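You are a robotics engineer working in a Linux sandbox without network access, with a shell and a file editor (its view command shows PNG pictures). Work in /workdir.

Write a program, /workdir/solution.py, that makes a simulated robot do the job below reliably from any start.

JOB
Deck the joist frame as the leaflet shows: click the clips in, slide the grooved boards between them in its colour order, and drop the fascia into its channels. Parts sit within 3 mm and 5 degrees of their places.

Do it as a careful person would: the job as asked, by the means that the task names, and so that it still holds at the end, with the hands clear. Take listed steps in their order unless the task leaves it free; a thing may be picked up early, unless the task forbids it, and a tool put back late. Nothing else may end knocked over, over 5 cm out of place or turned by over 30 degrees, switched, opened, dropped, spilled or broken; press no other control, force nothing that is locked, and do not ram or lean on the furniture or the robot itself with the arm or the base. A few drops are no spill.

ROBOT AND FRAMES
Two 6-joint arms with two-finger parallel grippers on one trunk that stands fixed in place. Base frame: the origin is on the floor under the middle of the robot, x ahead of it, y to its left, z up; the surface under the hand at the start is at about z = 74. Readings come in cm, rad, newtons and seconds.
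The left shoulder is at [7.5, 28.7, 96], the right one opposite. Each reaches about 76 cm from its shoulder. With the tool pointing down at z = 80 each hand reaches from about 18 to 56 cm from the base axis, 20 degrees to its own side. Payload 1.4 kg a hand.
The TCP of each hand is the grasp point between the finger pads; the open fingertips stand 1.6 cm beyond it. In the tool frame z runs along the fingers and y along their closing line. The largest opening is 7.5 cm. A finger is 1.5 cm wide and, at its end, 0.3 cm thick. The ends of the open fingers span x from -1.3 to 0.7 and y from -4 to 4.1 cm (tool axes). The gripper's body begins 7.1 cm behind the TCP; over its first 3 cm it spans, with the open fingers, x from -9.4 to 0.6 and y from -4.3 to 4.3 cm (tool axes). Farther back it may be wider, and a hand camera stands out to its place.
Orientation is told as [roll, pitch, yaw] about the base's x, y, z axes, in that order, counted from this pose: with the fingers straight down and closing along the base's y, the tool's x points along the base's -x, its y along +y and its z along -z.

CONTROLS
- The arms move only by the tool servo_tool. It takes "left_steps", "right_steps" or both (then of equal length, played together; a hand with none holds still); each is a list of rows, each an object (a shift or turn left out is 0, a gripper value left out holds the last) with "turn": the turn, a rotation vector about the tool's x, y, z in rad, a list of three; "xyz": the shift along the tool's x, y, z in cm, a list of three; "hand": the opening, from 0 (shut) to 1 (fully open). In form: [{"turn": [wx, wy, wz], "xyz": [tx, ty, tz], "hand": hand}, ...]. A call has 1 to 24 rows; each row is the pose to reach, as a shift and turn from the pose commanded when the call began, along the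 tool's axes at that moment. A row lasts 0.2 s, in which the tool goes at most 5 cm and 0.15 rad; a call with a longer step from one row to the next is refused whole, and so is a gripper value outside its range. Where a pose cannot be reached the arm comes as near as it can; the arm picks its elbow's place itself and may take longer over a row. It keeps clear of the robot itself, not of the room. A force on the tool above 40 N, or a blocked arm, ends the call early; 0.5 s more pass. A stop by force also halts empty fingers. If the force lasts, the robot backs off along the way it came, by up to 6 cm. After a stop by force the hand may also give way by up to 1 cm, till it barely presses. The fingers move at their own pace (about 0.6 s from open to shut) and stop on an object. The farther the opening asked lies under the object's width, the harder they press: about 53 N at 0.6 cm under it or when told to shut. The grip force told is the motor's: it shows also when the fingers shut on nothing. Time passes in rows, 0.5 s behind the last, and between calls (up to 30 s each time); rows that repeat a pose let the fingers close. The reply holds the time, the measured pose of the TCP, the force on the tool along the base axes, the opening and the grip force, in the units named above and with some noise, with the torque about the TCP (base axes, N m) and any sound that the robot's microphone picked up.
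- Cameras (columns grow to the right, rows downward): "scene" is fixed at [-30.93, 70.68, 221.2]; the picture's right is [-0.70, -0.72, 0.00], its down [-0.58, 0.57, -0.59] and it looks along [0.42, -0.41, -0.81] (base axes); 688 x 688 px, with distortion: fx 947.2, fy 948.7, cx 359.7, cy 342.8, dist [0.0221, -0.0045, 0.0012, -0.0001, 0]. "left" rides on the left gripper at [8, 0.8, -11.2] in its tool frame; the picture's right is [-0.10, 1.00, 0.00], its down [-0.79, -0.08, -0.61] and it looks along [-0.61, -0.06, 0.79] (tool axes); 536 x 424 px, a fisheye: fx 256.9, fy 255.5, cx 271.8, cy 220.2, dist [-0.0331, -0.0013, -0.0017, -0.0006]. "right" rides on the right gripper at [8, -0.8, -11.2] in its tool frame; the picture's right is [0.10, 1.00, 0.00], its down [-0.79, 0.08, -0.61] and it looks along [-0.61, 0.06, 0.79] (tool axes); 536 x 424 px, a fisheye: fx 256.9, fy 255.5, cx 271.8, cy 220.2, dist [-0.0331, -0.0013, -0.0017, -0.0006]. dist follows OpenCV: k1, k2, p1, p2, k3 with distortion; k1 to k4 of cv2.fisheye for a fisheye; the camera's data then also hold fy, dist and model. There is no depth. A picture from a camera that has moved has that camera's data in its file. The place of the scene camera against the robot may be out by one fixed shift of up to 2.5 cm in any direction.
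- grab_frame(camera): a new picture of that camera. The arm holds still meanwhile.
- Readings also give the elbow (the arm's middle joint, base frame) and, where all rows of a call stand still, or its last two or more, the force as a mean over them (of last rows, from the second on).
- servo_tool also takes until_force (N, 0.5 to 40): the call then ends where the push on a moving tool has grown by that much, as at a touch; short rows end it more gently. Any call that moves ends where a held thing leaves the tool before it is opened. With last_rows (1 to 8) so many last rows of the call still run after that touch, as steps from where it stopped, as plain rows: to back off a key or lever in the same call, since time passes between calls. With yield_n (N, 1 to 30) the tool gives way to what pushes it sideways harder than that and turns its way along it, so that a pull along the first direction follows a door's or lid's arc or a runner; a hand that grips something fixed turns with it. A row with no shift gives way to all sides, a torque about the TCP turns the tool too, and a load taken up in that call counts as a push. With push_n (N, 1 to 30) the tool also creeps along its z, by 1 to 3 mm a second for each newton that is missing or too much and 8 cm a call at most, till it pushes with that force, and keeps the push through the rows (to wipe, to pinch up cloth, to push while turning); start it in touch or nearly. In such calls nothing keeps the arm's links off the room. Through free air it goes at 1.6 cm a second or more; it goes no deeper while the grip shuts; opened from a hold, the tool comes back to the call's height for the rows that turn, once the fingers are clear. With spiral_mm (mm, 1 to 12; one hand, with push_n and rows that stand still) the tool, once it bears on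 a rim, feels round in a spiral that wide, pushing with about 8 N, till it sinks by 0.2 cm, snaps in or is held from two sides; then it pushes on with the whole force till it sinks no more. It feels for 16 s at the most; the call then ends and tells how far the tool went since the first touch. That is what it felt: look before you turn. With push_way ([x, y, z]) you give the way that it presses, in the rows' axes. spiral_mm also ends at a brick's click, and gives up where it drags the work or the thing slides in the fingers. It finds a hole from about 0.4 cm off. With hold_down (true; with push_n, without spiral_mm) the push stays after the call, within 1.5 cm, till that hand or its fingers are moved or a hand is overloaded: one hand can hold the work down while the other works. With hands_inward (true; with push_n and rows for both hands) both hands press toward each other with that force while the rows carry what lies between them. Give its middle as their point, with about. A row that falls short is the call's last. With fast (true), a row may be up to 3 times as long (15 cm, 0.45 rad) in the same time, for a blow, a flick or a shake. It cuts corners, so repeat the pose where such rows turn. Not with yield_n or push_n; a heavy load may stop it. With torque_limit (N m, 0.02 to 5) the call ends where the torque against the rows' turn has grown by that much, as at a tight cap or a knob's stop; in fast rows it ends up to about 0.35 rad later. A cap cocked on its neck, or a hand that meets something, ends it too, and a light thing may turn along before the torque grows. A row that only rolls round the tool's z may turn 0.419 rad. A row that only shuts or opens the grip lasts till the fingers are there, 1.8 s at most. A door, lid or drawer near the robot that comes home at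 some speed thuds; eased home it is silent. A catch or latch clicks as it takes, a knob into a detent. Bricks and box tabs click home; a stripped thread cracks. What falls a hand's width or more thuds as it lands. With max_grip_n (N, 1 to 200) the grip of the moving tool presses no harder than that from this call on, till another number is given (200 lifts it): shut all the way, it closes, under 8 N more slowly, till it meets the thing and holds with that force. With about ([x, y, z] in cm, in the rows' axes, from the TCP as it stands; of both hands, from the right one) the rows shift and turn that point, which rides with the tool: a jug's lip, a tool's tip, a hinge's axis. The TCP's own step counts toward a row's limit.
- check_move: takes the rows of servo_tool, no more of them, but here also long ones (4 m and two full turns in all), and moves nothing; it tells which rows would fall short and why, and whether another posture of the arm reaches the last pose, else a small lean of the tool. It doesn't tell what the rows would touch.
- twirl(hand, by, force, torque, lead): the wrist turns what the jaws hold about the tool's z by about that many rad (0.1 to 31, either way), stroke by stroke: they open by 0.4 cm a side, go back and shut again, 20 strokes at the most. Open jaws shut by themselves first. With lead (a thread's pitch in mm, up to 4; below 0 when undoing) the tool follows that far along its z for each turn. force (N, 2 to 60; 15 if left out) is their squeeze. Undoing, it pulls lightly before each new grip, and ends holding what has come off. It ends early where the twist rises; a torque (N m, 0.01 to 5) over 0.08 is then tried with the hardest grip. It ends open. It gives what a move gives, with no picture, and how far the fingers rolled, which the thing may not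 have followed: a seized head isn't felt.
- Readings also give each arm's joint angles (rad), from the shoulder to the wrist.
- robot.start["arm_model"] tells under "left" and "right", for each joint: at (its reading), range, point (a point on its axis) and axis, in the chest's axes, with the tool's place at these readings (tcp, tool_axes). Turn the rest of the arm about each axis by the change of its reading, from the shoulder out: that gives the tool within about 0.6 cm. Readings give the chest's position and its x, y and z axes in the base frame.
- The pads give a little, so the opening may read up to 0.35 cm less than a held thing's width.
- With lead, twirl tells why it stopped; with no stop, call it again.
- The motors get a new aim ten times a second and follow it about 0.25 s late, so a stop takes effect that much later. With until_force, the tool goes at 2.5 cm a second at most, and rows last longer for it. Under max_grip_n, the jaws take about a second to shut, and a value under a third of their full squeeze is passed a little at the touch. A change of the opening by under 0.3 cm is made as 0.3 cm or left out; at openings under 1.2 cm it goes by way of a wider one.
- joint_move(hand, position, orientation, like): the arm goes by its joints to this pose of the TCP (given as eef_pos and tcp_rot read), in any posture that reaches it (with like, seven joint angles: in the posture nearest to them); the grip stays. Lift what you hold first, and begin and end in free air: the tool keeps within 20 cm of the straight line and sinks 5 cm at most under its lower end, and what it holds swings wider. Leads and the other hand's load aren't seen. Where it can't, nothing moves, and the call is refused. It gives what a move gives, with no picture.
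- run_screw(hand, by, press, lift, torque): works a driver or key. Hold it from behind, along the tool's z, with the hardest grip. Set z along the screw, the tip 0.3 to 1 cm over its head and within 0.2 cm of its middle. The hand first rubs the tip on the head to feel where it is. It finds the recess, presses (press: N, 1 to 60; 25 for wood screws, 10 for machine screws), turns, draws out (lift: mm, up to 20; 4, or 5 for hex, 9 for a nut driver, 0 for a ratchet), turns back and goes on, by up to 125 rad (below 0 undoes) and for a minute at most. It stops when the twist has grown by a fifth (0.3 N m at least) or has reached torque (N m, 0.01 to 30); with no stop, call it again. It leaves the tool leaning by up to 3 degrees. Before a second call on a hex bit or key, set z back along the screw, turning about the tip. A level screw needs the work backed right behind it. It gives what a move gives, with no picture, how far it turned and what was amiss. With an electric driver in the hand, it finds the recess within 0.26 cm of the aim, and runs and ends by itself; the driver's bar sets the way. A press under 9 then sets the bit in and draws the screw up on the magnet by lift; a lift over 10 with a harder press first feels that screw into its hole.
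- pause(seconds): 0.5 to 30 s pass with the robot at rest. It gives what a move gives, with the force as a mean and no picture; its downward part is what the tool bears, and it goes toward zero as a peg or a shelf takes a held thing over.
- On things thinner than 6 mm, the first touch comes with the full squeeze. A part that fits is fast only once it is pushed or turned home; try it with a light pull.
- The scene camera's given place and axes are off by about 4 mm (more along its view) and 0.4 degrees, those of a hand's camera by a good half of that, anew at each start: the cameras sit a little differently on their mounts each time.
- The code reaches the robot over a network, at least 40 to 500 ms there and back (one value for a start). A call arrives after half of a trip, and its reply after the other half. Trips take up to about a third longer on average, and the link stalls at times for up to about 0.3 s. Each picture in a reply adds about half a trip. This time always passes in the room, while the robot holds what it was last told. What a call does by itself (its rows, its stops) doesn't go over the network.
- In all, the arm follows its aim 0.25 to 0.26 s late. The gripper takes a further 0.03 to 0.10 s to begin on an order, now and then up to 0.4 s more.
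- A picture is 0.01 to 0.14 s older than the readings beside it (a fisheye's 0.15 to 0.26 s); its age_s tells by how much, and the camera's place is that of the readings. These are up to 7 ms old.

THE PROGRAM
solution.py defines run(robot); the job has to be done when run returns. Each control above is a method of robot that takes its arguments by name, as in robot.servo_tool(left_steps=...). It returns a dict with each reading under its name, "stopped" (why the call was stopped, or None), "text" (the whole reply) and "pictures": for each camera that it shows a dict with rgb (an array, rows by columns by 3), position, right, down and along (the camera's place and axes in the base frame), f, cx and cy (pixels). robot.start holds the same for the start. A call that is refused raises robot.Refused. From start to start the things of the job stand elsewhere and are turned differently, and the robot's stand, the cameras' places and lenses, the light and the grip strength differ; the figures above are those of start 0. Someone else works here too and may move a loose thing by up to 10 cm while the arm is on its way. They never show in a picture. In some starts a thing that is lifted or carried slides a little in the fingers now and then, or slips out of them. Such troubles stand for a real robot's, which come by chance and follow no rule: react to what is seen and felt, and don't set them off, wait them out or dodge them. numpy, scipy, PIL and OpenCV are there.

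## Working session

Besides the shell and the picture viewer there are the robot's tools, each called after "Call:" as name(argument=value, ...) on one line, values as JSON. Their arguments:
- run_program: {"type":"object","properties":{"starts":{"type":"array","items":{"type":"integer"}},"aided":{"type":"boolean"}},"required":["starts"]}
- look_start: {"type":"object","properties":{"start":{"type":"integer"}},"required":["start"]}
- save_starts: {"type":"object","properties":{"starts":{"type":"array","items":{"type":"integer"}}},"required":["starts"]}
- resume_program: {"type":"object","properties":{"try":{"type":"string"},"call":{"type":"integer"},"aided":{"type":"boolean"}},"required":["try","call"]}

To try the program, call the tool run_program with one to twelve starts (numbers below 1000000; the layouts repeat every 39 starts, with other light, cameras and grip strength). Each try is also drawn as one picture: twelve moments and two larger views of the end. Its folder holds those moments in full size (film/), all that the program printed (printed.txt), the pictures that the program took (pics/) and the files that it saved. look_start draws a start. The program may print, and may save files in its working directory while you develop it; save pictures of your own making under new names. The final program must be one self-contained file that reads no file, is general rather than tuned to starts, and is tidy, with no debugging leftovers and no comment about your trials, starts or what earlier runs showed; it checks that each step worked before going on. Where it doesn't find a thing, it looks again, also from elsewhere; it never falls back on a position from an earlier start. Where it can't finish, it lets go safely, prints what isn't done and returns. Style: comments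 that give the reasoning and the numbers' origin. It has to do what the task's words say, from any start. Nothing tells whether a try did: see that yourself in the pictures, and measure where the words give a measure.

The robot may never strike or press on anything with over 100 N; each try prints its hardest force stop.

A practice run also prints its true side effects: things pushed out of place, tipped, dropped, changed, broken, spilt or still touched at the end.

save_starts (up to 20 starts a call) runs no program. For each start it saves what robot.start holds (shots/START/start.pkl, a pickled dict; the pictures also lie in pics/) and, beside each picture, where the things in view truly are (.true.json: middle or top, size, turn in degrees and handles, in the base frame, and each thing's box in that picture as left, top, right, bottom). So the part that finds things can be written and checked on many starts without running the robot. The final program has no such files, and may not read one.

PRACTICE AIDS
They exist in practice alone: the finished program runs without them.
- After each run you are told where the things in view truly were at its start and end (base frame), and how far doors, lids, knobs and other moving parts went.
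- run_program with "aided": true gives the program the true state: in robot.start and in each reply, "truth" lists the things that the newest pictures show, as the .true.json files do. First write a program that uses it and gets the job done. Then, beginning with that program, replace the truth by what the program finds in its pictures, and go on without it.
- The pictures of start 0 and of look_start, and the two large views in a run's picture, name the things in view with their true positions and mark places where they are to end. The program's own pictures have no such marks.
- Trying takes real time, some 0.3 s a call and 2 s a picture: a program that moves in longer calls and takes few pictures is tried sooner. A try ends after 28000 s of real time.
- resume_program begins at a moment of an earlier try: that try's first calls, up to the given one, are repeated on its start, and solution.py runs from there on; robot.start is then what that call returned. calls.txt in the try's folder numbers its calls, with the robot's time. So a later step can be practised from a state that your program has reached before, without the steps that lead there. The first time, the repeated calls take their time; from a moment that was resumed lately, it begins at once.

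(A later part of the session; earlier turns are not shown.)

```bash
cd /workdir && cat src/50_room.py src/60_clips.py
```

```text
# ---------------------------------------------------------------------------
# The work place: what is where
# ---------------------------------------------------------------------------

UP = np.array([0.0, 0.0, 1.0])
# Tool poses (x, y, z, lean) of the left hand from which its camera overlooks the table; the right
# hand's are their mirror images. An idle hand waits further out, so that the other can reach across the middle.
LOOKOUTS = [(31, 27, 102, 22), (25, 27, 102, 0), (36, 10, 102, 22), (38, 40, 100, 25), (26, 8, 102, 0)]
ASIDE = (28, 45, 102, 15)
# The fascia, 7.5 cm high, is the tallest thing on the table; fingers and load pass 2.5 cm over it.
CLEAR = TABLE + 10
TABLE_TOP = ((-30, 24), (-52, 41), (-8, 6))  # in frame axes; what lies further off belongs to other work


class Room:
    """Both hands and all that they have seen. The frame is screwed down, so it anchors every pose."""

    def __init__(self, robot):
        self.left, self.right = self.hands = Hand(robot, 'left'), Hand(robot, 'right')
        self.frame = None
        self.holder = Thing('clip holder', (10, 16, 2), WOOD, (-0.05, 0.19, 0.33))
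        self.fascia = Thing('fascia', (25.6, 1.6, 7.5), LIGHT, (0.55, 0.0, 0.0))
        self.grey = Thing('grey board', BOARD, WARM, (-0.05, 0.06, 0.09), spread=0.05)
        self.beige = Thing('beige board', BOARD, WOOD, (0.15, 0.18, 0.37))
        self.red = Thing('red board', BOARD, RED, (-0.8, 0.65, 0.28), spread=0.18)
        self.loose = [self.fascia, self.red, self.holder, self.beige, self.grey]  # the plainest to see first
        self.seats = list(HOLDER_SEATS)   # of the holder, with a clip in them
        self.parked = []                  # slots in which a clip stands loose
        self.clicked = []                 # slots in which a clip is home
        self.laid = {}                    # lanes with a board, and how far it is from home

    def other(self, hand):
        return self.left if hand is self.right else self.right

    # -- getting about ------------------------------------------------------

    def clearance(self, hand, T, gap, but=()):
        """Least distance of the hand in this pose from the things on the table and the robot's body."""
        balls = hand_hull(hand.mirror, gap)
        boxes = [(np.eye(4), box) for box in ROBOT_BOXES] + [(self.frame, LEAFLET_BOX)]
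        boxes += [(self.frame, box) for box in FRAME_BOXES if 'frame' not in but]
        boxes += [(thing.T, box) for thing in self.loose if thing.T is not None and thing not in but
                  for box in [thing.box] + thing.solids]
        centres = apply(T, balls[:, :3])
        return min((distance_to_box(centres, place, box) - balls[:, 3]).min() for place, box in boxes)

    def in_sight(self, hand, T, thing, place):
        """How much of the outline of a thing at this place the others leave in sight of a hand at T."""
        points, eye = apply(place, thing.shape().points), (T @ hand.mount)[:3, 3]
        hidden = [behind(apply(inv(other), points), apply(inv(other), eye), [grown(box, 0.6)]) for other, box in self.obstacles(thing)]
        return 1 - np.any(hidden, 0).mean()

    def travel(self, hand, target, gap=None, height=CLEAR + 2):
        """Up to `height` (of the TCP), across, and down to the target; the other hand makes way first."""
        other = self.other(hand)
        aside = self.lookout(other, ASIDE)
        if norm(other.pose[:3, 3] - aside[:3, 3]) > 4:
            self.go(other, aside)
        self.go(hand, target, gap, height)

    def go(self, hand, target, gap=None, height=CLEAR + 2):
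        way = [target]
        if norm(hand.pose[:2, 3] - target[:2, 3]) > 3 or norm(rotvec(inv(hand.pose) @ target)) > 0.5:
            up, over = (hand.drawn_in(shift(z=height - T[2, 3]) @ T) if T[2, 3] < height else None for T in (hand.pose, target))
            way = [up, *hand.detour(hand.pose if up is None else up, target if over is None else over), over, target]
            way = [T for T in way if T is not None]
        if not hand.move(*way, gap=gap, rest=2):
            raise Setback(f'the {hand.side} arm was stopped on its way')
        # In free air the tool is within a centimetre of its true command, whatever a press has left over.
        if norm(hand.aim[:3, 3] - hand.reading[:3, 3]) > 1.0:
            hand.aim = hand.reading

    def lookout(self, hand, where=LOOKOUTS[0]):
        x, y, z, lean = where
        return tool_at((x, -hand.mirror * y, z), lean)

    def withdraw(self, gap=None):
        """Both hands to their lookouts. The one that reaches further across goes first, or the other would bar its way."""
        for hand in sorted(self.hands, key=lambda hand: -hand.mirror * hand.pose[1, 3]):
            if norm((hand.pose - self.lookout(hand))[:3]) > 1.2:
                self.go(hand, self.lookout(hand))
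            if gap is not None and abs(hand.gap - gap) > 0.5:
                hand.grip(gap)

    # -- the frame ----------------------------------------------------------

    def fittings(self, but=None):
        """Boxes round the clips and boards on the frame, `but` the board in this lane."""
        solids = [box for slot in self.parked + self.clicked for box in clip_solids(*slot)]
        return solids + [laid_box(lane, short, 0 if short < HOME else 0.2) for lane, short in self.laid.items() if lane != but]

    def frame_edges(self, camera):
        """Boards that are home hide much of the frame, but serve in its stead: their tops are brighter than their sides."""
        eye, edges = (inv(self.frame) @ camera)[:3, 3], []
        for (tail, nose), sides, (_, top) in (laid_box(lane, 0) for lane, short in self.laid.items() if short < HOME):
            edges += [((tail, y, top), (nose, y, top), (0, -out, 0), 16) for y, out in zip(sides, (-1, 1)) if out * (eye[1] - y) > 3]
            if tail - eye[0] > 3:
                edges.append(((tail, sides[0] + 0.5, top), (tail, sides[1] - 0.5, top), (1, 0, 0), 6))
        return frame_shape(self.fittings(), edges)

    def spot_frame(self, hand, view):
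        """The frame's pose before the camera, or None. The wrist may be tilted by 6 degrees from its reading."""
        shape, guesses = frame_shape(), []
        for roll in (-4, 0, 4):
            for pitch in (-4, 0, 4):
                camera = pose(hand.camera[:3, 3], (spin(roll, pitch) @ hand.camera)[:3, :3])
                merit, T = sweep(view, camera, TABLE + FRAME_HEIGHT, shape, np.arange(-9, 10, 3))[0]
                guesses.append((merit, inv(camera) @ T))
        guesses.sort(key=lambda guess: -guess[0])
        fit = max((search(view, shape, T, (1.5, 1.5, 1.5, 3, 3, 3), 8) for _, T in guesses[:4]), key=Fit.hits)
        print('spot frame', fit.share, fit.count)  #DBG
        return fit.T if fit.share > 0.75 and fit.count > 150 else None

    def sight_frame(self, hand, view):
        """Correct the hand's pose by the frame in its picture; tells whether the frame showed."""
        shape = self.frame_edges(hand.camera)
        for starts in (1, 8):
            fit = search(view, shape, inv(hand.camera) @ self.frame, (1, 1, 1, 3, 3, 3), starts=starts)
            if fit.share > 0.85:
                break
        good = fit.share > 0.7 and fit.count > 40
        if good:
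            hand.correct(self.frame @ inv(fit.T))
        print(f'   frame {fit.share:.2f}/{fit.count} offset {hand.offset} twist {np.degrees(rotvec(hand.twist))}')  #DBG
        return good

    def survey(self):
        """Calibrate both cameras and anchor the frame."""
        sightings = []
        for hand in self.hands:
            self.go(hand, self.lookout(hand), FULL_GAP)
        for hand in self.hands:
            calibrated = False
            for where in LOOKOUTS:
                if where != LOOKOUTS[0]:
                    self.travel(hand, self.lookout(hand, where))
                calibrated = calibrated or hand.calibrate()
                view = hand.look()
                seen = self.spot_frame(hand, view)
                if calibrated and seen is not None:
                    sightings.append((hand, view, inv(seen), hand.reading))
                    break
            else:
                raise Setback(f'the {hand.side} camera does not find the joist frame')
        # A hand's position reads far better than its turn, so the line between the hands gives the frame's heading.
        in_frame = np.array([(camera @ inv(hand.mount))[:2, 3] for hand, _, camera, _ in sightings])
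        as_read = np.array([reading[:2, 3] for *_, reading in sightings])
        self.frame = spin(yaw=np.angle(complex(*(as_read[0] - as_read[1])) / complex(*(in_frame[0] - in_frame[1])), True))
        self.frame[:3, 3] = (*(as_read.mean(0) - self.frame[:2, :2] @ in_frame.mean(0)), TABLE + FRAME_HEIGHT)
        print('frame', show(self.frame))  #DBG
        for hand, view, camera, reading in sightings:
            camera = self.frame @ camera
            hand.correct(camera, reading)
            # The commonest hue before the frame and beside it is the bare table's.
            top, seen = view.from_above(view.colour, camera, TABLE)
            off = np.abs(GRID - self.frame[:2, 3] + (4, 0))
            cells = top[seen & (off[..., 0] < 20) & (off[..., 1] < 36) & ((off[..., 0] > 13) | (off[..., 1] > 16))]
            hues = shade(cells)[:, 1:]
            alike = max((norm(hues - hue, axis=1) < 0.06 for hue in hues[::50]), key=np.sum)
            balance = np.median(cells[alike], 0) / MID
            hand.table_colour = hand.table_colour * balance
            view.colour /= balance
            print('table', hand.table_colour, alike.mean())  #DBG
        # The boards lie to the left of the frame, holder and fascia to its right.
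        for hand, view, camera, _ in sightings[::-1]:
            self.spot(view, self.frame @ camera, [t for t in self.loose if (t.size == BOARD) == (hand is self.left)])

    # -- loose things -------------------------------------------------------

    def obstacles(self, thing):
        """Poses and boxes of the frame and the other loose things."""
        return [(self.frame, box) for box in FRAME_BOXES] + \
               [(other.T, other.box) for other in self.loose if other is not thing and other.T is not None]

    def spot(self, view, camera, things):
        """Look all over one picture for these things."""
        self.holder.solids = [box for seat in self.seats for box in clip_solids(*seat)]
        free = view.free
        for thing in things:
            # What stands higher than its top hides it, and what is nearly as high could be taken for it.
            view.free = free.copy()
            for T, (x, y, (low, high)) in self.obstacles(thing):
                low = max(low, thing.height - 0.6 - T[2, 3])
                if low < high:
                    view.cover(apply(inv(camera) @ T, corners((x, y, (low, high)))), 1)
            shape, likeness = thing.shape(), thing.likeness(view.colour).astype(np.float32)
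            fits = [refine(view, thing.shape(inv(camera) @ T), inv(camera) @ T, (1, 1, 0.3, 1, 1, 4), (8, 6, 4, 3, 2, 2))
                    for _, T in sweep(view, camera, thing.height, shape, np.arange(-90, 90, 4), likeness, 4)]
            fits = [fit for fit in fits if distance_to_box((camera @ fit.T)[:3, 3], self.frame, TABLE_TOP) == 0 and
                    thing.shows(view, fit)]
            if fits:
                thing.rest_at(camera @ max(fits, key=Fit.hits).T)
                print('spotted', thing.name, show(thing.T))  #DBG
        view.free = free

    def review(self):
        """Somebody else works here too: see from the lookouts whether the loose things are still where they were."""
        self.withdraw(FULL_GAP)
        views = [(hand, hand.look()) for hand in self.hands]
        views = [(hand.camera, view) for hand, view in views if self.sight_frame(hand, view)]
        for thing in self.loose:
            shares = []
            for camera, view in views if thing.T is not None else []:
                view.blocks = [(inv(camera) @ T, [box]) for T, box in self.obstacles(thing)]
                fit = search(view, thing.shape(inv(camera) @ thing.T), inv(camera) @ thing.T, (0.5, 0.5, 0.2, 1, 1, 2), 6)
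                if fit.count > 0.5 * len(thing.shape().points):
                    shares.append(fit.share)
            print('   review', thing.name, np.array(shares))  #DBG
            if shares and max(shares) < 0.55:
                thing.T = None
        for camera, view in views:
            view.blocks = []
            self.spot(view, camera, [thing for thing in self.loose if thing.T is None])

    def find(self, thing):
        """Go from lookout to lookout until the thing is seen."""
        hands = self.hands if thing.size == BOARD else self.hands[::-1]
        for hand, where in itertools.product(hands, LOOKOUTS):
            if thing.T is not None:
                return
            self.travel(hand, self.lookout(hand, where), FULL_GAP)
            view = hand.look()
            self.sight_frame(hand, view)
            self.spot(view, hand.camera, [thing])
        if thing.T is None:
            raise Setback(f'the {thing.name} is nowhere to be seen')

    def sight(self, hand, thing):
        """From close by: update where the thing lies, and the hand's tilt and height by it."""
        view, narrow = hand.look(), thing is self.fascia
        if narrow:
            self.sight_frame(hand, view)
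        guess, before = inv(hand.camera) @ thing.T, thing.T
        view.blocks = [(inv(hand.camera) @ T, [grown(box, 0.3)]) for T, box in self.obstacles(thing)]
        for starts in (1, 8):
            fit = search(view, thing.shape(guess), guess, (1, 1, 0.4, 2, 1, 4) if narrow else (1, 1, 0.7, 2, 2, 4), starts=starts)
            if fit.share > 0.85:
                break
        moved = inv(guess) @ fit.T
        print(f'   {thing.name} {fit.share:.2f}/{fit.count} moved', show(moved))  #DBG
        if fit.count < 0.3 * len(thing.shape().points) or fit.share < (0.6 if narrow else 0.72):
            thing.T = None
            raise Setback(f'the {thing.name} is not where it was')
        if narrow:
            # Seen end on, it tells little but its heading and its place between the fingers.
            thing.T = thing.T @ shift(y=moved[1, 3]) @ spin(yaw=heading(moved))
        else:
            hand.correct(levelled(hand.camera, fit.T, thing.height))
            thing.rest_at(hand.camera @ fit.T)
        print('   at', show(thing.T), 'twist', np.degrees(rotvec(hand.twist)))  #DBG
        if norm((thing.T - before)[:2, 3]) > 2.5:
            raise Setback(f'the {thing.name} has been moved')

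# ---------------------------------------------------------------------------
# Clips
# ---------------------------------------------------------------------------

FINGERTIP = shift(0.6, 0, 1.6)  # its corner on the camera's side, the lowest point of a leaning finger
# The fingertips pinch the fin just above the wings, which end 1.34 cm up, and a little before its middle.
CLIP_GRIP, CLIP_GAP = (-0.35, 0, 1.5), 1.7
CLIP_LEANS = range(10, 55, 5)
SLOTS = [(x, y) for x in (JOIST_X, -JOIST_X) for y in SLOT_YS]  # the leaflet's order: far joist first
# The tenon has about a millimetre of play, as much as the arm's aim strays. After two misses, aim off by that.
AIMS_OFF = [(0, 0), (0, 0), (0, 0.1), (0, -0.1), (0.12, 0), (-0.12, 0)]


def clip_grasp(place, lean, above=0.0):
    return place @ shift(z=above) @ tool_at(CLIP_GRIP, lean) @ inv(FINGERTIP)


def between_pads(T):
    """A held thing's pose in tool axes as the pads leave it: centred, and turned about the closing line only."""
    return shift(T[0, 3], 0, T[2, 3]) @ spin(pitch=np.degrees(np.arctan2(T[0, 2], T[2, 2])))


def facing_away(T):
    """Of a symmetric thing's two headings, the one that points away from the robot."""
    return T @ spin(yaw=180) if T[0, 0] < 0 else T


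class Clipper:
    """Takes clips from the holder by their fins and clicks them into the joists."""

    def __init__(self, room):
        self.room = room
        self.hand = self.held = self.origin = self.target = None

    def slot_pose(self, slot):
        return self.room.frame @ shift(*slot)

    def seat_pose(self, seat):
        return facing_away(self.room.holder.T @ shift(*seat))

    def grips(self, place, on):
        """The (hand, lean) pairs that can stand over this place `on` holder or frame and at it, with what each costs."""
        room, costs = self.room, {}
        for hand, lean in itertools.product(room.hands, CLIP_LEANS):
            low = clip_grasp(place, lean)
            if room.clearance(hand, low, CLIP_GAP, [on]) > 1.2 and hand.reaches(low) and hand.reaches(shift(z=3.5) @ low) and \
                    (on == 'frame' or room.in_sight(hand, shift(z=1.5) @ low, on, on.T) > 0.75):
                # Much lean flattens the camera's view, a stretched arm is soft, and far across it crowds the other.
                costs[hand, lean] = abs(lean - 28) / 10 + 6 * max(0, 1.0 - hand.arm.solve(hand.as_read(low))[2]) + \
                    0.1 * max(0, hand.mirror * place[1, 3] - 5)
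        return costs

    def route(self, slot):
        """The next hop (source, hand, lean, target) of a clip on its way to this slot.

        Where no hand reaches both ends, the clip is first stood loose in a free slot, there to be taken anew.
        """
        room = self.room
        free = {s: self.grips(self.slot_pose(s), 'frame') for s in SLOTS if s not in room.clicked}
        if room.parked:
            sources = {('slot', s): free[s] for s in room.parked}
        else:
            room.find(room.holder)
            sources = {('seat', s): self.grips(self.seat_pose(s), room.holder) for s in room.seats}

        def hops(first, second):
            return [(first[grip] + second[grip], grip) for grip in first if grip in second]

        options = []
        for source, grips in sources.items():
            options += [(cost, source, *grip, slot) for cost, grip in hops(grips, free[slot])]
            for relay in free:
                onward = [cost for cost, _ in hops(free[relay], free[slot])]
                if relay != slot and relay not in room.parked and onward:
                    extra = min(onward) + (5 if relay[0] == slot[0] else 9)
                    options += [(cost + extra, source, *grip, relay) for cost, grip in hops(grips, free[relay])]
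        if not options:
            raise Setback('no hand can bring a clip to its slot')
        return min(options, key=lambda option: option[0])[1:]

    def take(self, source, hand, lean):
        """Pull a clip out of the holder or a slot, and note its pose in tool axes."""
        room, (kind, spot) = self.room, source

        def place():
            return self.seat_pose(spot) if kind == 'seat' else self.slot_pose(spot) @ shift(z=0.1)

        def sight():
            if kind == 'seat':
                room.sight(hand, room.holder)
            elif not room.sight_frame(hand, hand.look()):
                raise Setback('the frame does not show')

        room.travel(hand, hand.drawn_in(clip_grasp(place(), lean, 5 if kind == 'seat' else 4)), CLIP_GAP)
        sight()
        # Line up 0.8 cm over the fin's top, then come down astride it.
        for _ in range(2):
            hand.settle(clip_grasp(place(), lean, 1.8), 0.15, above=0.3)
            sight()
            if norm((clip_grasp(place(), lean) - hand.pose)[:2, 3]) < 0.25:
                break
        hand.settle(clip_grasp(place(), lean), 0.25, 3, 0.2)
        print('  grasp off', show(inv(place()) @ hand.pose @ FINGERTIP))  #DBG
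        hand.grip(0)
        if not 0.35 < hand.gap < 0.9:
            self.let_go(hand)
            raise Setback('the fingers missed the fin')
        self.hand, self.held, self.origin = hand, between_pads(inv(hand.pose) @ place()), hand.pose
        print('  held', show(self.held), 'tip', show(inv(self.held) @ FINGERTIP))  #DBG
        hand.load = hand.gap
        (room.seats if kind == 'seat' else room.parked).remove(spot)
        room.holder.solids = [box for seat in room.seats for box in clip_solids(*seat)]
        hand.slide(3 * UP, pace=0.9, rest=0)

    def let_go(self, hand):
        hand.grip(CLIP_GAP)
        hand.slide(3 * UP - hand.pose[:3, 2], pace=1.5)

    def sight_held(self, place):
        """Picture of frame and held clip: corrects the hand and the clip's pose in it, and gives that from this place."""
        hand = self.hand
        view, guess = hand.look(), inv(hand.mount) @ self.held
        fit = refine(view, silhouette(view, guess, CLIP_PARTS), guess, (0.12, 0.03, 0.12, 0.5, 2, 0.5), (5, 3, 2, 2))
        print(f'   clip {fit.share:.2f}/{fit.count} moved {show(inv(guess) @ fit.T)}')  #DBG
        if fit.share > 0.6:
            self.held = hand.mount @ fit.T
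        view.cover(apply(inv(hand.mount) @ self.held, corners(CLIP_BOX)), 2)
        if not self.room.sight_frame(hand, view):
            raise Setback('the frame does not show')
        return self.offset(place)

    def offset(self, place):
        print('  clip at', show(inv(place) @ self.hand.pose @ self.held))  #DBG
        return (inv(place) @ self.hand.pose @ self.held)[:3, 3]

    def set(self, slot, click):
        """Stand the held clip in a slot, and push it home if it is to stay there."""
        room, hand = self.room, self.hand
        room.travel(hand, hand.drawn_in(self.slot_pose(slot) @ shift(z=4.5) @ inv(self.held)), height=CLEAR + 4)
        self.sight_held(self.slot_pose(slot))
        hover = shift(z=CLIP_TENON + 0.45) @ inv(self.held)
        aim = hand.aimed_off(self.slot_pose(slot) @ hover, self.held, 0)
        for aim_off in AIMS_OFF:
            place = self.slot_pose(slot) @ shift(*aim_off)
            for _ in range(4):
                hand.come_down(aim)
                off = self.sight_held(place)
                aim = hand.aimed_off(place @ shift(z=CLIP_TENON + 0.45) @ inv(self.held), self.held, 0.02)
                if norm(off[:2] / (0.12, 0.09)) < 1 and off[2] < CLIP_TENON + 0.9:
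                    break
            # Unclicked, the clip stands 0.2 cm high. On the rim, this command makes a push of about 5 N.
            hand.slide(-(off[2] + 0.1) * UP, pace=0.5)
            if self.offset(place)[2] < 0.7:
                break
            print('! rim')  #DBG
            hand.slide(2.5 * UP, pace=1, rest=0)
        else:
            raise Setback('the clip does not find its slot')
        snapped = False
        for force in (22, 30):  # it takes 15 to 18 N
            if click and not snapped:
                hand.send([shift(z=-0.5 * row) @ hand.aim for row in range(1, 25)], until_force=force)
                snapped = hand.told('snap')
        (room.clicked if snapped else room.parked).append(slot)
        self.let_go(hand)

    def fit(self, slot):
        for _ in range(4):
            if not (self.hand and self.hand.load):
                source, hand, lean, self.target = self.route(slot)
                print('HOP', source, hand.side, lean, self.target)  #DBG
                self.take(source, hand, lean)
            self.set(self.target, self.target == slot)
            if slot in self.room.clicked:
                return
        raise Setback('the clip does not click')

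    def put_back(self):
        if self.hand and self.hand.load:
            self.room.travel(self.hand, shift(z=4) @ self.origin, height=CLEAR + 4)
            self.hand.settle(shift(z=1) @ self.origin)
            self.let_go(self.hand)
```

```bash
cd /workdir && cat src/65_watch.py src/70_porter.py
```

```text
# ---------------------------------------------------------------------------
# One hand watches the other's work
# ---------------------------------------------------------------------------

WATCH_GAP = 1.5  # nearly shut, the watcher's fingers hide least
# Tool poses from which to watch: frame x, distance to the work's side, height over the frame, lean, turn to the work.
POSTS = list(itertools.product(range(-22, 3, 4), (15, 19, 23), (13, 17, 21), (20, 35), (0, 20, 40, 60)))
# How far a held thing may be from where the readings put it (cm and degrees): after a short move, and after a
# long one or a slide in the fingers.
NARROW, WIDE = (0.15, 0.2, 0.2, 0.5, 1, 0.7), (0.5, 0.5, 0.6, 1, 2.5, 1.5)


class Watcher:
    """The idle hand's camera. The working hand's own is blind to the far end of a long part, and cannot tell
    where it is to a millimetre; part and frame in one picture from the side do.
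    """

    def __init__(self, room, worker, thing):
        self.room, self.worker, self.hand, self.thing = room, worker, room.other(worker), thing
        self.post = None

    def blocks(self, camera, tool, gap, lane=None):
        return [(inv(camera) @ tool, hand_boxes(gap)),
                (inv(camera) @ self.room.frame, self.room.fittings(lane) + FRAME_SOLIDS)]

    def choose_post(self, places, tools, gap):
        """The post with the best sight of the thing at these places, well clear of the worker at these tool poses."""
        room, hand, thing = self.room, self.hand, self.thing
        view = hand.view(hand.first_picture, WATCH_GAP)
        side = (inv(room.frame) @ places[0])[1, 3]
        rated = []
        for x, y, z, lean, yaw in POSTS:
            T = room.frame @ tool_at((x, side - hand.mirror * y, z), lean, hand.mirror * yaw)
            camera, merit = T @ hand.mount, np.inf
            if not view.sees(view.project(apply(inv(camera), [place[:3, 3] for place in places]))).any():
                continue
            edges = room.frame_edges(camera)
            for place, tool in zip(places, tools):
                view.blocks = self.blocks(camera, tool, gap)
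                before = inv(camera) @ place
                seen = view.shows(apply(before, box_outline(thing.size, before).points)).mean()
                ends = view.shows(apply(before, corners(thing.box))).reshape(2, 4).any(1).mean()
                view.blocks = [view.blocks[0], (before, [thing.box])]
                frame = edges.outline(view, inv(camera) @ room.frame)[2].sum()
                # Accuracy goes with what is in sight, both ends above all, and with nearness; a flat view blurs the top.
                way = (camera - place)[:3, 3]
                merit = min(merit, seen * ends * np.sqrt(frame) * min(way[2] / norm(way), 0.7) / norm(way))
            rated.append((merit, T))
        for merit, T in sorted(rated, key=lambda post: -post[0]):
            own = np.vstack([apply(T, corners(box)) for box in hand_boxes(WATCH_GAP)])
            apart = min(min(distance_to_box(own, tool, box).min() for box in hand_boxes(gap)) for tool in tools)
            apart = min([apart] + [distance_to_box(apply(tool, corners(box)), T, mine).min()
                                   for tool in tools for box in hand_boxes(gap) for mine in hand_boxes(WATCH_GAP)])
            if apart > 4 and hand.strain(T) < 1.5 and room.clearance(hand, T, WATCH_GAP) > 2.5:
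                print(f'POST {merit:.3f} apart {apart:.1f}', (inv(room.frame) @ T)[:3, 3] - (0, side, 0), 'lean', round(np.degrees(np.arccos(-T[2, 2]))), 'yaw', round(heading(T @ pose(R=DOWN))))  #DBG
                return T
        raise Setback(f'the {hand.side} hand finds no place to watch from')

    def take_post(self, places, tools, gap):
        self.post = self.choose_post(places, tools, gap)
        self.return_to_post()

    def return_to_post(self):
        self.room.go(self.hand, self.post, WATCH_GAP)

    def measure(self, guess, slacks, lane=None):
        """The thing's pose, or None if it is not about there."""
        room, hand, thing = self.room, self.hand, self.thing
        view = hand.look()
        worker = self.blocks(hand.camera, self.worker.pose, self.worker.gap)[0]
        view.blocks = [worker, (inv(hand.camera) @ guess, [grown(thing.box, 0.5)])]
        if not room.sight_frame(hand, view):
            raise Setback('the frame does not show')
        view.blocks, fits = self.blocks(hand.camera, self.worker.pose, self.worker.gap, lane), []
        for slack in slacks:
            fits.append(track(view, thing, inv(hand.camera) @ guess, slack))
            print(f'   watch {fits[-1].share:.2f}/{fits[-1].count} off {show(inv(guess) @ hand.camera @ fits[-1].T)}')  #DBG
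        # Each wider slack has to explain the picture clearly better.
        fit = fits[np.argmax([fit.hits() * 0.93 ** k for k, fit in enumerate(fits)])]
        LOG[-1].update(held=fit.T, size=thing.size, blocks=view.blocks, camera=hand.camera, guess=guess, slack=slack, frame=room.frame, fittings=room.fittings())  #DBG
        return hand.camera @ fit.T if fit.share > 0.6 and fit.count > 30 else None


# ---------------------------------------------------------------------------
# Picking up and setting down the long parts
# ---------------------------------------------------------------------------

# The table round the frame, less 3 cm at its edges, and the strip before the frame that the boards are fed along.
BENCH = ((-25.5, 12.5), (-46, 37))
FEED_STRIP = ((-25, -10), (-9.2, 9.2), (-FRAME_HEIGHT, 5))
SPOTS = [shift(x, y, -FRAME_HEIGHT) @ spin(yaw=yaw)
         for x in range(-24, 12, 3) for y in range(-42, 37, 3) for yaw in range(0, 180, 30)]


def grasp(behind, depth, lean):
    """Tool pose in a long thing's axes: across its width, with the fingertips this deep under its top."""
    return tool_at((-behind, 0, -depth), lean) @ inv(FINGERTIP)


class Porter:
    """Brings a board or the fascia into a hand that can also do what comes next with it.

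    `grasps` are (cost, tool pose in the thing's axes); a way is a hand and the index of a grasp.
    """

    def __init__(self, room, thing, grasps):
        self.room, self.thing, self.grasps = room, thing, grasps
        self.gap = thing.size[1] + 1.3
        self.spare = 0.4  # the least room that the hand needs round it
        self.all_ways = [(hand, k) for hand in room.hands for k in range(len(grasps))]
        self.way = self.hand = self.held = self.watcher = None

    def ways(self, places, among=None, flips=(0, 180), but=()):
        """The ways that can hold the thing in all these places and lift it off the first: {way: (cost, flip)}."""
        found = {}
        for hand, k in self.all_ways if among is None else among:
            cost, tool = self.grasps[k]
            for flip in flips:
                tools = [place @ spin(yaw=flip) @ tool for place in places]
                tools.append(shift(z=4) @ tools[0])
                strain = 0
                for T in tools:
                    strain += hand.strain(T) / len(tools)
                    if strain == np.inf:
                        break
                else:
                    spare = min(self.room.clearance(hand, T, self.gap, (self.thing, *but)) for T in tools)
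                    if spare > (0.4 if but else self.spare) and (but or self.room.in_sight(hand, shift(z=3) @ tools[0], self.thing, places[0]) > 0.6):
                        found[hand, k] = min(found.get((hand, k), (np.inf,)), (cost + strain + 3 * max(0, 1.5 - spare), flip))
        return found

    def free_spots(self, near, keep_clear=()):
        """Places on the table with 2.5 cm of room all round, the nearest first."""
        room, thing = self.room, self.thing
        boxes = room.obstacles(thing) + [(room.frame, box) for box in keep_clear]
        outline, spots = thing.shape().points - (0, 0, 1.5), []
        for spot in SPOTS:
            spot = shift(z=thing.size[2]) @ spot
            plan = apply(spot, outline)[:, :2]
            if np.all(plan.min(0) > np.array(BENCH)[:, 0]) and np.all(plan.max(0) < np.array(BENCH)[:, 1]) and \
                    all(distance_to_box(apply(room.frame @ spot, outline) * (1, 1, 0) + (0, 0, TABLE + 1), T, box).min() > 2.5
                        for T, box in boxes):
                spots.append(room.frame @ spot)
        return sorted(spots, key=lambda T: norm((T - near)[:2, 3]) + 8 * abs(np.sin(np.radians(heading(inv(T) @ near)))))

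    def relocate(self, onward, keep_clear=()):
        """Move the thing to the nearest free spot from which one of the `onward` ways can take it."""
        here = self.ways([self.thing.T])
        for spot in self.free_spots(self.thing.T, keep_clear) if here else []:
            there = self.ways([spot], here) if self.ways([spot], onward) else {}
            if there:
                way = min(there, key=lambda way: here[way][0] + there[way][0])
                print('RELOCATE', self.thing.name, way[0].side, way[1], show(inv(self.room.frame) @ spot))  #DBG
                self.pick(way, here[way][1])
                return self.put(spot @ spin(yaw=there[way][1]))
        raise Setback(f'no hand can move the {self.thing.name} to a better place')

    def fetch(self, onward):
        """Pick the thing up in one of the `onward` ways, if need be after moving it; gives that way's flip."""
        for _ in range(2):
            self.room.find(self.thing)
            here = self.ways([self.thing.T], onward)
            if here:
                way = min(here, key=lambda way: here[way][0] + onward[way][0])
                print('FETCH', self.thing.name, way[0].side, way[1], here[way], onward[way])  #DBG
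                self.pick(way, here[way][1])
                return onward[way][1]
            self.relocate(onward)
        raise Setback(f'the {self.thing.name} lies out of reach')

    def pick(self, way, flip):
        room, thing = self.room, self.thing
        hand, tool = way[0], self.grasps[way[1]][1]
        thing.T = thing.T @ spin(yaw=flip)
        astride = -(tool @ FINGERTIP)[2, 3]
        room.travel(hand, hand.drawn_in(shift(z=astride + 4) @ thing.T @ tool), self.gap)
        room.sight(hand, thing)
        # Line up 1 cm over its top, then come down astride it.
        for _ in range(2):
            hand.settle(shift(z=astride + 1) @ thing.T @ tool, 0.15, above=0.4)
            room.sight(hand, thing)
            if norm((thing.T @ tool - hand.pose)[:2, 3]) < 0.3:
                break
        hand.settle(thing.T @ tool, 0.3, 2, 0.25)
        if norm((thing.T @ tool - hand.pose)[:3, 3]) > 0.9:
            self.spare += 0.5 * hand.told('out of reach')
            hand.slide(5 * UP, pace=1.5)
            raise Setback(f'the fingers do not get astride the {thing.name}')
        held = inv(hand.pose) @ thing.T
        print('  grasp off', show(inv(held) @ inv(tool)))  #DBG
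        hand.grip(0)
        self.way, self.hand, self.held = way, hand, between_pads(held)
        thing.T = None
        if abs(hand.gap - thing.size[1]) > 0.6:
            self.let_go()
            raise Setback(f'the fingers missed the {thing.name}')
        hand.load = thing.size[1]
        hand.slide(3 * UP, pace=1.2, rest=0)

    def tool(self, place):
        """Where the tool is when the held thing is at this place."""
        return place @ inv(self.held)

    def place(self):
        return self.hand.pose @ self.held

    def shifted(self, x=0.0, y=0.0, z=0.0):
        """The hand's command, shifted along the frame's axes."""
        return pose(self.room.frame[:3, :3] @ (x, y, z)) @ self.hand.aim

    def post_watcher(self, places):
        self.watcher = Watcher(self.room, self.hand, self.thing)
        self.watcher.take_post(places, [self.tool(place) for place in places], self.gap)

    def watch(self, slacks=(NARROW, WIDE)):
        """Have the watcher measure the held thing; that also takes up the hand's error and any slide in the fingers."""
        T = self.watcher.measure(self.place(), slacks)
        if T is None:
            raise Setback(f'the {self.thing.name} does not show in the fingers')
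        self.held = inv(self.hand.pose) @ T

    def carry(self, place):
        """Bring the held thing here, with its underside passing 3 cm over all else."""
        hand = self.hand
        hang = self.tool(place)[2, 3] - place[2, 3] + self.thing.size[2]
        self.room.travel(hand, hand.drawn_in(self.tool(place)), height=CLEAR + 0.5 + hang)

    def put(self, spot):
        self.carry(shift(z=3) @ spot)
        self.hand.settle(self.tool(shift(z=1) @ spot), 0.4, 2, 0.3)
        # The arm hangs back by half a centimetre; a command 0.8 cm too deep sets the thing down with about 1 N.
        self.hand.slide((spot[2, 3] - (self.hand.pose @ self.held)[2, 3] - 0.8) * UP, pace=0.6)
        print('  put', show(inv(spot) @ self.hand.pose @ self.held))  #DBG
        self.thing.rest_at(self.hand.pose @ self.held)
        self.let_go()

    def let_go(self):
        self.hand.grip(self.gap)
        self.hand.slide(5 * UP, pace=1.5)

    def unload(self):
        """After a setback: set down what is still in the hand, on the nearest free spot."""
        if self.hand and self.hand.load:
            self.hand.slide(3 * UP, pace=1.2)
            for spot in self.free_spots(self.place()):
                for _, flip in self.ways([spot], [self.way]).values():
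                    return self.put(spot @ spin(yaw=flip))
```

```bash
cd /workdir && cat src/75_boards.py src/80_fascia.py src/85_job.py src/89_dev.py
```

```text
# ---------------------------------------------------------------------------
# Boards
# ---------------------------------------------------------------------------

LANES = (6.4, 0.0, -6.4)
NOSE = shift(BOARD[0] / 2, 0, -BOARD[2])  # amid the lower edge of a board's leading end
# Where a board's nose is (frame x): before the near joist, before the far one, and on that at the clips' wings.
NOSE_NEAR, NOSE_FAR, NOSE_FED = -7.3, 2.0, 3.7
# Held 7 cm behind its middle, it gets that far while the fingers are still short of the other boards.
BOARD_GRASPS = [(abs(lean - 22) / 10, grasp(7, 2.0, lean)) for lean in range(0, 50, 5)]
# Nearer its middle a board is easier to get at, but it must then be put down and taken anew.
SPARE_GRASPS = [(2, grasp(behind, 2.0, lean)) for behind in (3.5, 0) for lean in (0, 15, 30, 45)]
NEAR_WINGS = -JOIST_X - 1.3
# Forward and sideways, row by row. The arm gives about 1 cm for 3 N, so a nose that is held up bears
# on the clips lightly enough to slide while it is swept twice across the 6 mm in which they catch it.
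WRIGGLE = [(0.05 * row, 0.8 * np.sin(row * np.pi / 4)) for row in range(1, 17)] + [(1.2, 0), (1.6, 0), (1.7, 0)]
PUSH_GAP = 3.4  # both fingers bear on the board's end, between its grooves


def pushing(lean):
    """Tool pose, from the top edge of a board's tail, at which the fingers touch it with their tips 1.7 cm deep."""
    tool = tool_at((0, 0, -1.7), lean) @ inv(FINGERTIP)
    knuckle, root = apply(tool, FINGER_OUTLINES[1][0][1:] * np.array([1, 0, 1]))
    return shift(-max(knuckle[0], np.interp(0, (knuckle[2], root[2]), (knuckle[0], root[0])))) @ tool


class Decker:
    """Feeds a board into its lane and pushes it against the back stop."""

    def __init__(self, room, board, lane):
        self.room, self.board, self.lane = room, board, lane
        self.porter = Porter(room, board, BOARD_GRASPS + SPARE_GRASPS)

    def place(self, nose, above=0.0, rise=0.0):
        """The board with its nose here, rising towards it by this angle."""
        return self.room.frame @ shift(nose, self.lane, above) @ spin(pitch=-rise) @ inv(NOSE)

    def pusher(self, lean, short, above=0.0):
        """Tool pose that touches the tail of the board while that is this far short of home."""
        return self.place(STOP_X - BOARD[0] - short, above) @ shift(BOARD[0] / 2) @ pushing(lean)

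    def pushing_leans(self, hand):
        """What each lean costs. At 40 degrees the fingers' front edges stand upright; with less they press down on the tail."""
        costs, fed = {}, STOP_X - NOSE_FED
        for lean in range(0, 50, 5):
            poses = [self.pusher(lean, fed + 2, 4), self.pusher(lean, fed + 1), self.pusher(lean, -1.5)]
            if all(hand.reaches(T, 0.6) and self.room.clearance(hand, T, PUSH_GAP, ['frame']) > 0.8 for T in poses):
                costs[lean] = hand.strain(poses[-1]) + abs(lean - 35) / 10
        return costs

    def feeding_ways(self):
        """The ways to feed the board in, each with the cost of pushing it home with the same hand."""
        pushes = {hand: min(self.pushing_leans(hand).values(), default=np.inf) for hand in self.room.hands}
        among = [(hand, k) for hand in self.room.hands for k in range(len(BOARD_GRASPS)) if pushes[hand] < np.inf]
        ways = self.porter.ways([self.place(NOSE_NEAR), self.place(NOSE_FED)], among, (0,), ['frame'])
        fed = {way: self.place(NOSE_FED + 1, 3) @ BOARD_GRASPS[way[1]][1] for way in ways}
        return {way: (cost + pushes[way[0]], flip) for way, (cost, flip) in ways.items() if way[0].reaches(fed[way], 0.65)}

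    def nose(self):
        """The held board's nose: along the lane, off its middle and over the joists."""
        T = inv(self.room.frame @ shift(y=self.lane)) @ self.porter.place() @ NOSE
        print('  nose', show(T))  #DBG
        return T[:3, 3]

    def pivoted(self, T, R):
        """A command turned by R (frame axes) about the lane's middle on the near joist."""
        pivot = self.room.frame @ shift(-JOIST_X - 1, self.lane)
        return pivot @ R @ inv(pivot) @ T

    def enter_near(self):
        """The joist stands 6 mm proud of the clips: up to their wings, down onto that ledge, and wriggle in."""
        porter, hand = self.porter, self.porter.hand
        for _ in range(4):
            for _ in range(3):
                hand.settle(porter.tool(self.place(NOSE_NEAR, 0.6)), 0.15, 2, 0.15, 0.012, porter.held @ NOSE)
                porter.watch()
                if np.all(np.abs(self.nose() - (NOSE_NEAR, 0, 0.6)) < (0.3, 0.2, 0.25)):
                    break
            touch, back = NEAR_WINGS + 0.15 - self.nose()[0], hand.aim
            down = self.nose()[2] + 0.6
            aims = [porter.shifted(touch * part) for part in (0.5, 0.9, 1)] + [porter.shifted(touch, 0, -down * part) for part in (0.4, 0.8)]
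            hand.send(aims + [porter.shifted(touch + x, y, -down) for x, y in WRIGGLE])
            if self.nose()[0] > NEAR_WINGS + 1.1:
                return
            hand.follow([porter.shifted(-1.6), back], pace=1)
        raise Setback(f'the {self.board.name} does not enter the near clips')

    def reach_ledge(self):
        """Bring the nose over the far joist's edge. The near clips guide the board now, so it is raised by turning it."""
        porter, hand = self.porter, self.porter.hand
        for rise in (1.8, 2.6, 3.2):
            hand.follow([porter.shifted(NOSE_FAR - self.nose()[0])], pace=1.5)
            for _ in range(3):
                porter.watch()
                if self.nose()[2] > 1.2:
                    raise Setback(f'the {self.board.name} rides on top of the wings')
                miss = pose(R=(spin(pitch=-rise) @ inv(porter.place()) @ self.room.frame)[:3, :3])
                print('  miss', show(miss))  #DBG
                if norm(rotvec(miss)[1:]) < 0.015:
                    break
                hand.follow([self.pivoted(hand.aim, miss)], pace=0.3)
            hand.follow([porter.shifted(NOSE_FED + 0.3 - self.nose()[0])], pace=0.6)
            porter.watch()
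            if self.nose()[0] > NOSE_FED - 0.35:
                return
            print('! ledge missed')  #DBG
            hand.follow([porter.shifted(-4)], pace=1)
        raise Setback(f'the {self.board.name} does not get onto the far joist')

    def feed(self):
        room, porter = self.room, self.porter
        porter.fetch(self.feeding_ways())
        hand, hover = porter.hand, self.place(NOSE_NEAR - 2, 3)
        porter.carry(hover)
        porter.post_watcher([hover, self.place(NOSE_FED)])
        porter.watch([WIDE])
        try:
            self.enter_near()
            self.reach_ledge()
        except Setback:
            if hand.load:
                hand.follow([porter.shifted(NOSE_NEAR - 1.5 - self.nose()[0])], pace=1.5)
            raise
        room.laid[self.lane] = STOP_X - self.nose()[0]
        room.loose.remove(self.board)
        hand.grip(BOARD[1] + 0.6)
        hand.follow([porter.shifted(-2, 0, 4)], pace=1.5)

    def sight_laid(self):
        """Measure how far the board in the lane is from home."""
        room, slack = self.room, (0.06, 0.06, 0.2, 0.2, 0.3)
        T = self.porter.watcher.measure(self.place(STOP_X - room.laid[self.lane]), [(0.4, *slack), (2, *slack)], self.lane)
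        if T is None:
            raise Setback(f'the {self.board.name} does not show in its lane')
        print('  laid', show(inv(room.frame @ shift(y=self.lane)) @ T @ NOSE))  #DBG
        room.laid[self.lane] = STOP_X - (inv(room.frame) @ T @ NOSE)[0, 3]

    def push_home(self):
        """Let go, the board lies flat and turns freely, so the far clips' tapered fins can centre its nose."""
        room, porter, hand = self.room, self.porter, self.porter.hand
        leans = self.pushing_leans(hand)
        tool = functools.partial(self.pusher, min(leans, key=leans.get, default=35))

        def short():
            return (inv(room.frame) @ (tool(0) - hand.pose))[0, 3]

        room.go(hand, tool(room.laid[self.lane] + 1.2, 4), PUSH_GAP, height=0)
        self.sight_laid()
        entered = STOP_X - JOIST_X  # how short of home it is once its nose is past the tapers
        # A command 1.5 cm beyond the stop presses with 5 N or more.
        for sweep, beyond in ((0, 1.5), (1, 1.5), (-1.4, 3), (1.8, 3), (-1.8, 5)):
            hand.settle(tool(room.laid[self.lane] + 1.0), 0.3, 2, 0.3)
            if room.laid[self.lane] > entered:
                # A nose that has caught is swept across the gap by dragging the tail sideways.
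                touch = short() - room.laid[self.lane] + 0.8
                hand.send([porter.shifted(touch * part) for part in (0.3, 0.7, 1)] +
                          [porter.shifted(touch + x, sweep * y, 0.1 * x) for x, y in WRIGGLE])
            if short() < entered:
                hand.slide((tool(-beyond) - hand.pose)[:3, 3], pace=0.8)
            room.laid[self.lane] = np.clip(short(), 0, room.laid[self.lane])
            hand.move(tool(room.laid[self.lane] + 1.0), tool(room.laid[self.lane] + 2, 4), pace=3, rest=2)
            self.sight_laid()
            if room.laid[self.lane] < HOME:
                return
            print('! push again', room.laid[self.lane])  #DBG
        raise Setback(f'the {self.board.name} stops short of the back stop')

    def lay(self):
        if self.lane not in self.room.laid:
            self.room.review()
            Facer(self.room).clear_strip()
            self.feed()
        else:
            self.room.withdraw()
            self.porter.watcher.return_to_post()
        self.push_home()


# ---------------------------------------------------------------------------
# Fascia
# ---------------------------------------------------------------------------

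# At home it stands on the table, with 1.7 mm of play across and 2.4 mm along it. The channels end 1 cm under the rails' top.
FASCIA_X, CHANNEL_TOP = -9.4, -1.0
# Held by its top 2 cm, it gets 1.7 cm into the channels before the far finger would meet the boards.
FASCIA_GRASPS = [(abs(lean - 15) / 10 + behind / 3, grasp(behind, 2.0, lean)) for behind in (0, 3) for lean in range(0, 50, 5)]
FOOT = shift(z=-7.5)  # amid its underside
RELEASE = -2.7


class Facer:
    """Lowers the fascia into its channels and lets it drop the last 2 cm."""

    def __init__(self, room):
        self.room, self.fascia, self.flip = room, room.fascia, 0
        self.porter = Porter(room, room.fascia, FASCIA_GRASPS)

    def place(self, x=0.0, y=0.0, foot=-FRAME_HEIGHT):
        """The fascia this far from home, with its foot at this height."""
        return self.room.frame @ shift(FASCIA_X + x, y, foot) @ spin(yaw=90 + self.flip) @ inv(FOOT)

    def fitting_ways(self):
        return self.porter.ways([self.place(foot=RELEASE), self.place(-1, 0, 4)], but=['frame'])

    def misses(self, T, place):
        """How far the fascia's two lower corners at T are from those at `place`, at most, along the frame's axes."""
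        ends = [(s * self.fascia.size[0] / 2, 0, 0) for s in (-1, 1)]
        miss = (apply(T @ FOOT, ends) - apply(place @ FOOT, ends)) @ self.room.frame[:3, :3]
        print('  fascia', show(inv(self.room.frame) @ T @ FOOT @ spin(yaw=-90 - self.flip)), 'miss', miss.ravel())  #DBG
        return np.abs(miss).max(0)

    def foot(self):
        return (inv(self.room.frame) @ self.porter.place() @ FOOT)[:3, 3] - (FASCIA_X, 0, 0)

    def clear_strip(self):
        """The boards are fed in from the front, where the fascia may be standing."""
        self.room.find(self.fascia)
        if distance_to_box(apply(self.fascia.T, self.fascia.shape().points), self.room.frame, FEED_STRIP).min() < 2:
            try:
                self.porter.relocate(self.fitting_ways(), [FEED_STRIP])
            finally:
                self.porter.unload()

    def line_up(self):
        """Bring the foot between the rails' top and the channels', 3 mm before its place; tells whether it got there.

        The arm swallows 7 mm of any turn from going up to going down, so the last steps all go down.
        """
        porter, hand, high = self.porter, self.porter.hand, self.place(-0.4, 0, 2.0)
        for _ in range(3):
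            hand.settle(porter.tool(high), 0.15, 2, 0.6, 0.006, porter.held @ FOOT)
            porter.watch()
            if np.all(self.misses(porter.place(), self.place(-0.4, 0, self.foot()[2])) < (0.2, 0.25, 0.15)):
                break
        for foot in (0.7, -0.3, -0.3):
            hand.follow([porter.shifted(*((-0.3, 0, foot) - self.foot()))], pace=0.5)
            porter.watch()
            if self.foot()[2] < -0.05:
                break
        return np.all(self.misses(porter.place(), self.place(-0.3, 0, -0.5)) < (0.3, 0.3, 0.55))

    def enter(self):
        """Lean it lightly on the rails' ends, which guide it one way, and rock it the other while it sinks."""
        porter, hand = self.porter, self.porter.hand
        for _ in range(5):
            if self.line_up():
                x, y, z = -self.foot() + (0.35, 0, CHANNEL_TOP - 1.1)
                hand.send([porter.shifted(x * min(1, row / 3), y + 0.55 * np.sin(max(0, row - 4) * np.pi / 4), z * row / 24)
                           for row in range(1, 25)])
                porter.watch()
                if np.all(self.misses(porter.place(), self.place(foot=RELEASE)) < (0.4, 0.4, CHANNEL_TOP - RELEASE - 0.3)):
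                    return hand.follow([porter.shifted(-0.2, 0, RELEASE - self.foot()[2])], pace=0.4)
            hand.follow([porter.shifted(-0.3, 0, 0.6), porter.shifted(-0.5, 0, 3.0 - self.foot()[2])], pace=1)
            porter.watch()
        raise Setback('the fascia does not enter its channels')

    def fit(self):
        room, porter = self.room, self.porter
        room.review()
        self.flip = porter.fetch(self.fitting_ways())
        hand, hover = porter.hand, self.place(-1.5, 0, 4)
        porter.carry(hover)
        porter.post_watcher([hover, self.place(foot=RELEASE)])
        porter.watch([(1.2, 0.5, 0.6, 1.5, 2.5, 1.5)])
        self.enter()
        hand.grip(self.fascia.size[1] + 0.8)
        hand.slide(5 * UP, pace=1.5)
        T = porter.watcher.measure(self.place(), [(0.1, 0.1, 0.2, 0.5, 0.5, 0.3), (0.1, 0.1, 1.2, 0.5, 3, 0.3)])
        if T is None or np.any(self.misses(T, self.place()) > (0.6, 0.6, 0.4)):
            raise Setback('the fascia is not home')


# ---------------------------------------------------------------------------
# The job
# ---------------------------------------------------------------------------

def persist(room, step, porter=None, tries=6):
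    """Try a step several times, with empty hands after each setback; tells whether it worked."""
    for _ in range(tries):
        try:
            step()
            return True
        except (Setback, room.left.robot.Refused) as setback:
            print(f'Setback: {setback}.')
            print('!', room.left.reply['time_s'], room.right.reply['time_s'], setback)  #DBG
            if porter:
                porter.unload()
    return False


def work(room):
    clipper, facer = Clipper(room), Facer(room)
    deckers = [Decker(room, board, lane) for board, lane in zip((room.grey, room.beige, room.red), LANES)]
    steps = [('finding the frame', room.survey, None)]
    steps += [(f'clip {k + 1}', functools.partial(clipper.fit, slot), None) for k, slot in enumerate(SLOTS)]
    steps += [(f'the {decker.board.name}', decker.lay, decker.porter) for decker in deckers]
    steps += [('the fascia', facer.fit, facer.porter)]
    steps = [step for step in steps if step[0] not in room.__dict__.setdefault('done', [])]  #DBG
    while steps and persist(room, *steps[0][1:]):
        room.done.append(steps[0][0]); mark(room, steps[0][0])  #DBG
        steps.pop(0)
    persist(room, clipper.put_back)
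    persist(room, room.withdraw)
    print('Not done: ' + ', '.join(step[0] for step in steps) + '.' if steps else 'The deck is done.')
    print('!', [step[0] for step in steps][:1])  #DBG


import glob, io, os, sys, time, traceback  #DBG
class Counter:  #DBG
    def __init__(s, robot): s.robot, s.n, s.start, s.t, s.marks, s.truth = robot, 0, robot.start, 0, [], None  #DBG
    def __getattr__(s, name):  #DBG
        if name == 'Refused': return s.robot.Refused  #DBG
        def call(**k):  #DBG
            s.n += 1; r = getattr(s.robot, name)(**k); s.last = name; s.t = r.get('time_s', s.t); s.truth = r.get('truth', s.truth); return r  #DBG
        return call  #DBG
class Pk(pickle.Pickler):  #DBG
    def persistent_id(s, o): return 'robot' if isinstance(o, Counter) else ('cls:' + o.__name__ if isinstance(o, type) and globals().get(o.__name__) is o and o.__name__ not in ('Rotation',) else None)  #DBG
def mark(room, label=''):  #DBG
    c = room.left.robot  #DBG
    if c.last != 'servo_tool': return  #DBG
    for h in room.hands: h.reply = {k: v for k, v in h.reply.items() if k != 'pictures'}  #DBG
    Pk(open(f'ck_{c.t:.1f}.pkl', 'wb')).dump((c.n, room)); print(f'MARK {label} call {c.n} t {c.t}')  #DBG
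def load_room(path, c):  #DBG
    class U(pickle.Unpickler):  #DBG
        def persistent_load(s, p): return c if p == 'robot' else globals()[p[4:]]  #DBG
    return U(open(path, 'rb')).load()  #DBG
def dev_room(robot):  #DBG
    c = Counter(robot); t = robot.start['time_s']  #DBG
    if t == 0: return Room(c)  #DBG
    start = os.getcwd().split('_start')[-1]  #DBG
    c.n, room = load_room(sorted(glob.glob(f'/workdir/runs/*_start{start}/ck_{t:.1f}.pkl'))[-1], c)  #DBG
    class Fresh: start = pickle.load(open('/workdir/shots/4/start.pkl', 'rb'))  #DBG
    fresh = Room(Fresh)  #DBG
    for a, b in [(room, fresh)] + list(zip(room.hands, fresh.hands)) + list(zip(room.loose, fresh.loose)):  #DBG
        for k, v in vars(b).items(): vars(a).setdefault(k, v)  #DBG
    for h in room.hands: h.note(robot.start)  #DBG
    return room  #DBG
def dev_run(robot, job):  #DBG
    out = sys.stdout; sys.stdout = open('trace.txt', 'w', buffering=1); t0 = time.time()  #DBG
    try: job(dev_room(robot))  #DBG
    except Exception: traceback.print_exc(file=sys.stdout); print(traceback.format_exc()[-600:], file=out)  #DBG
    finally:  #DBG
        sys.stdout = out; pickle.dump(LOG, open('log.pkl', 'wb'))  #DBG
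        print(''.join(l for l in open('trace.txt') if l.startswith('!')), f'{len(LOG)} pics {time.time() - t0:.0f}s')  #DBG
```

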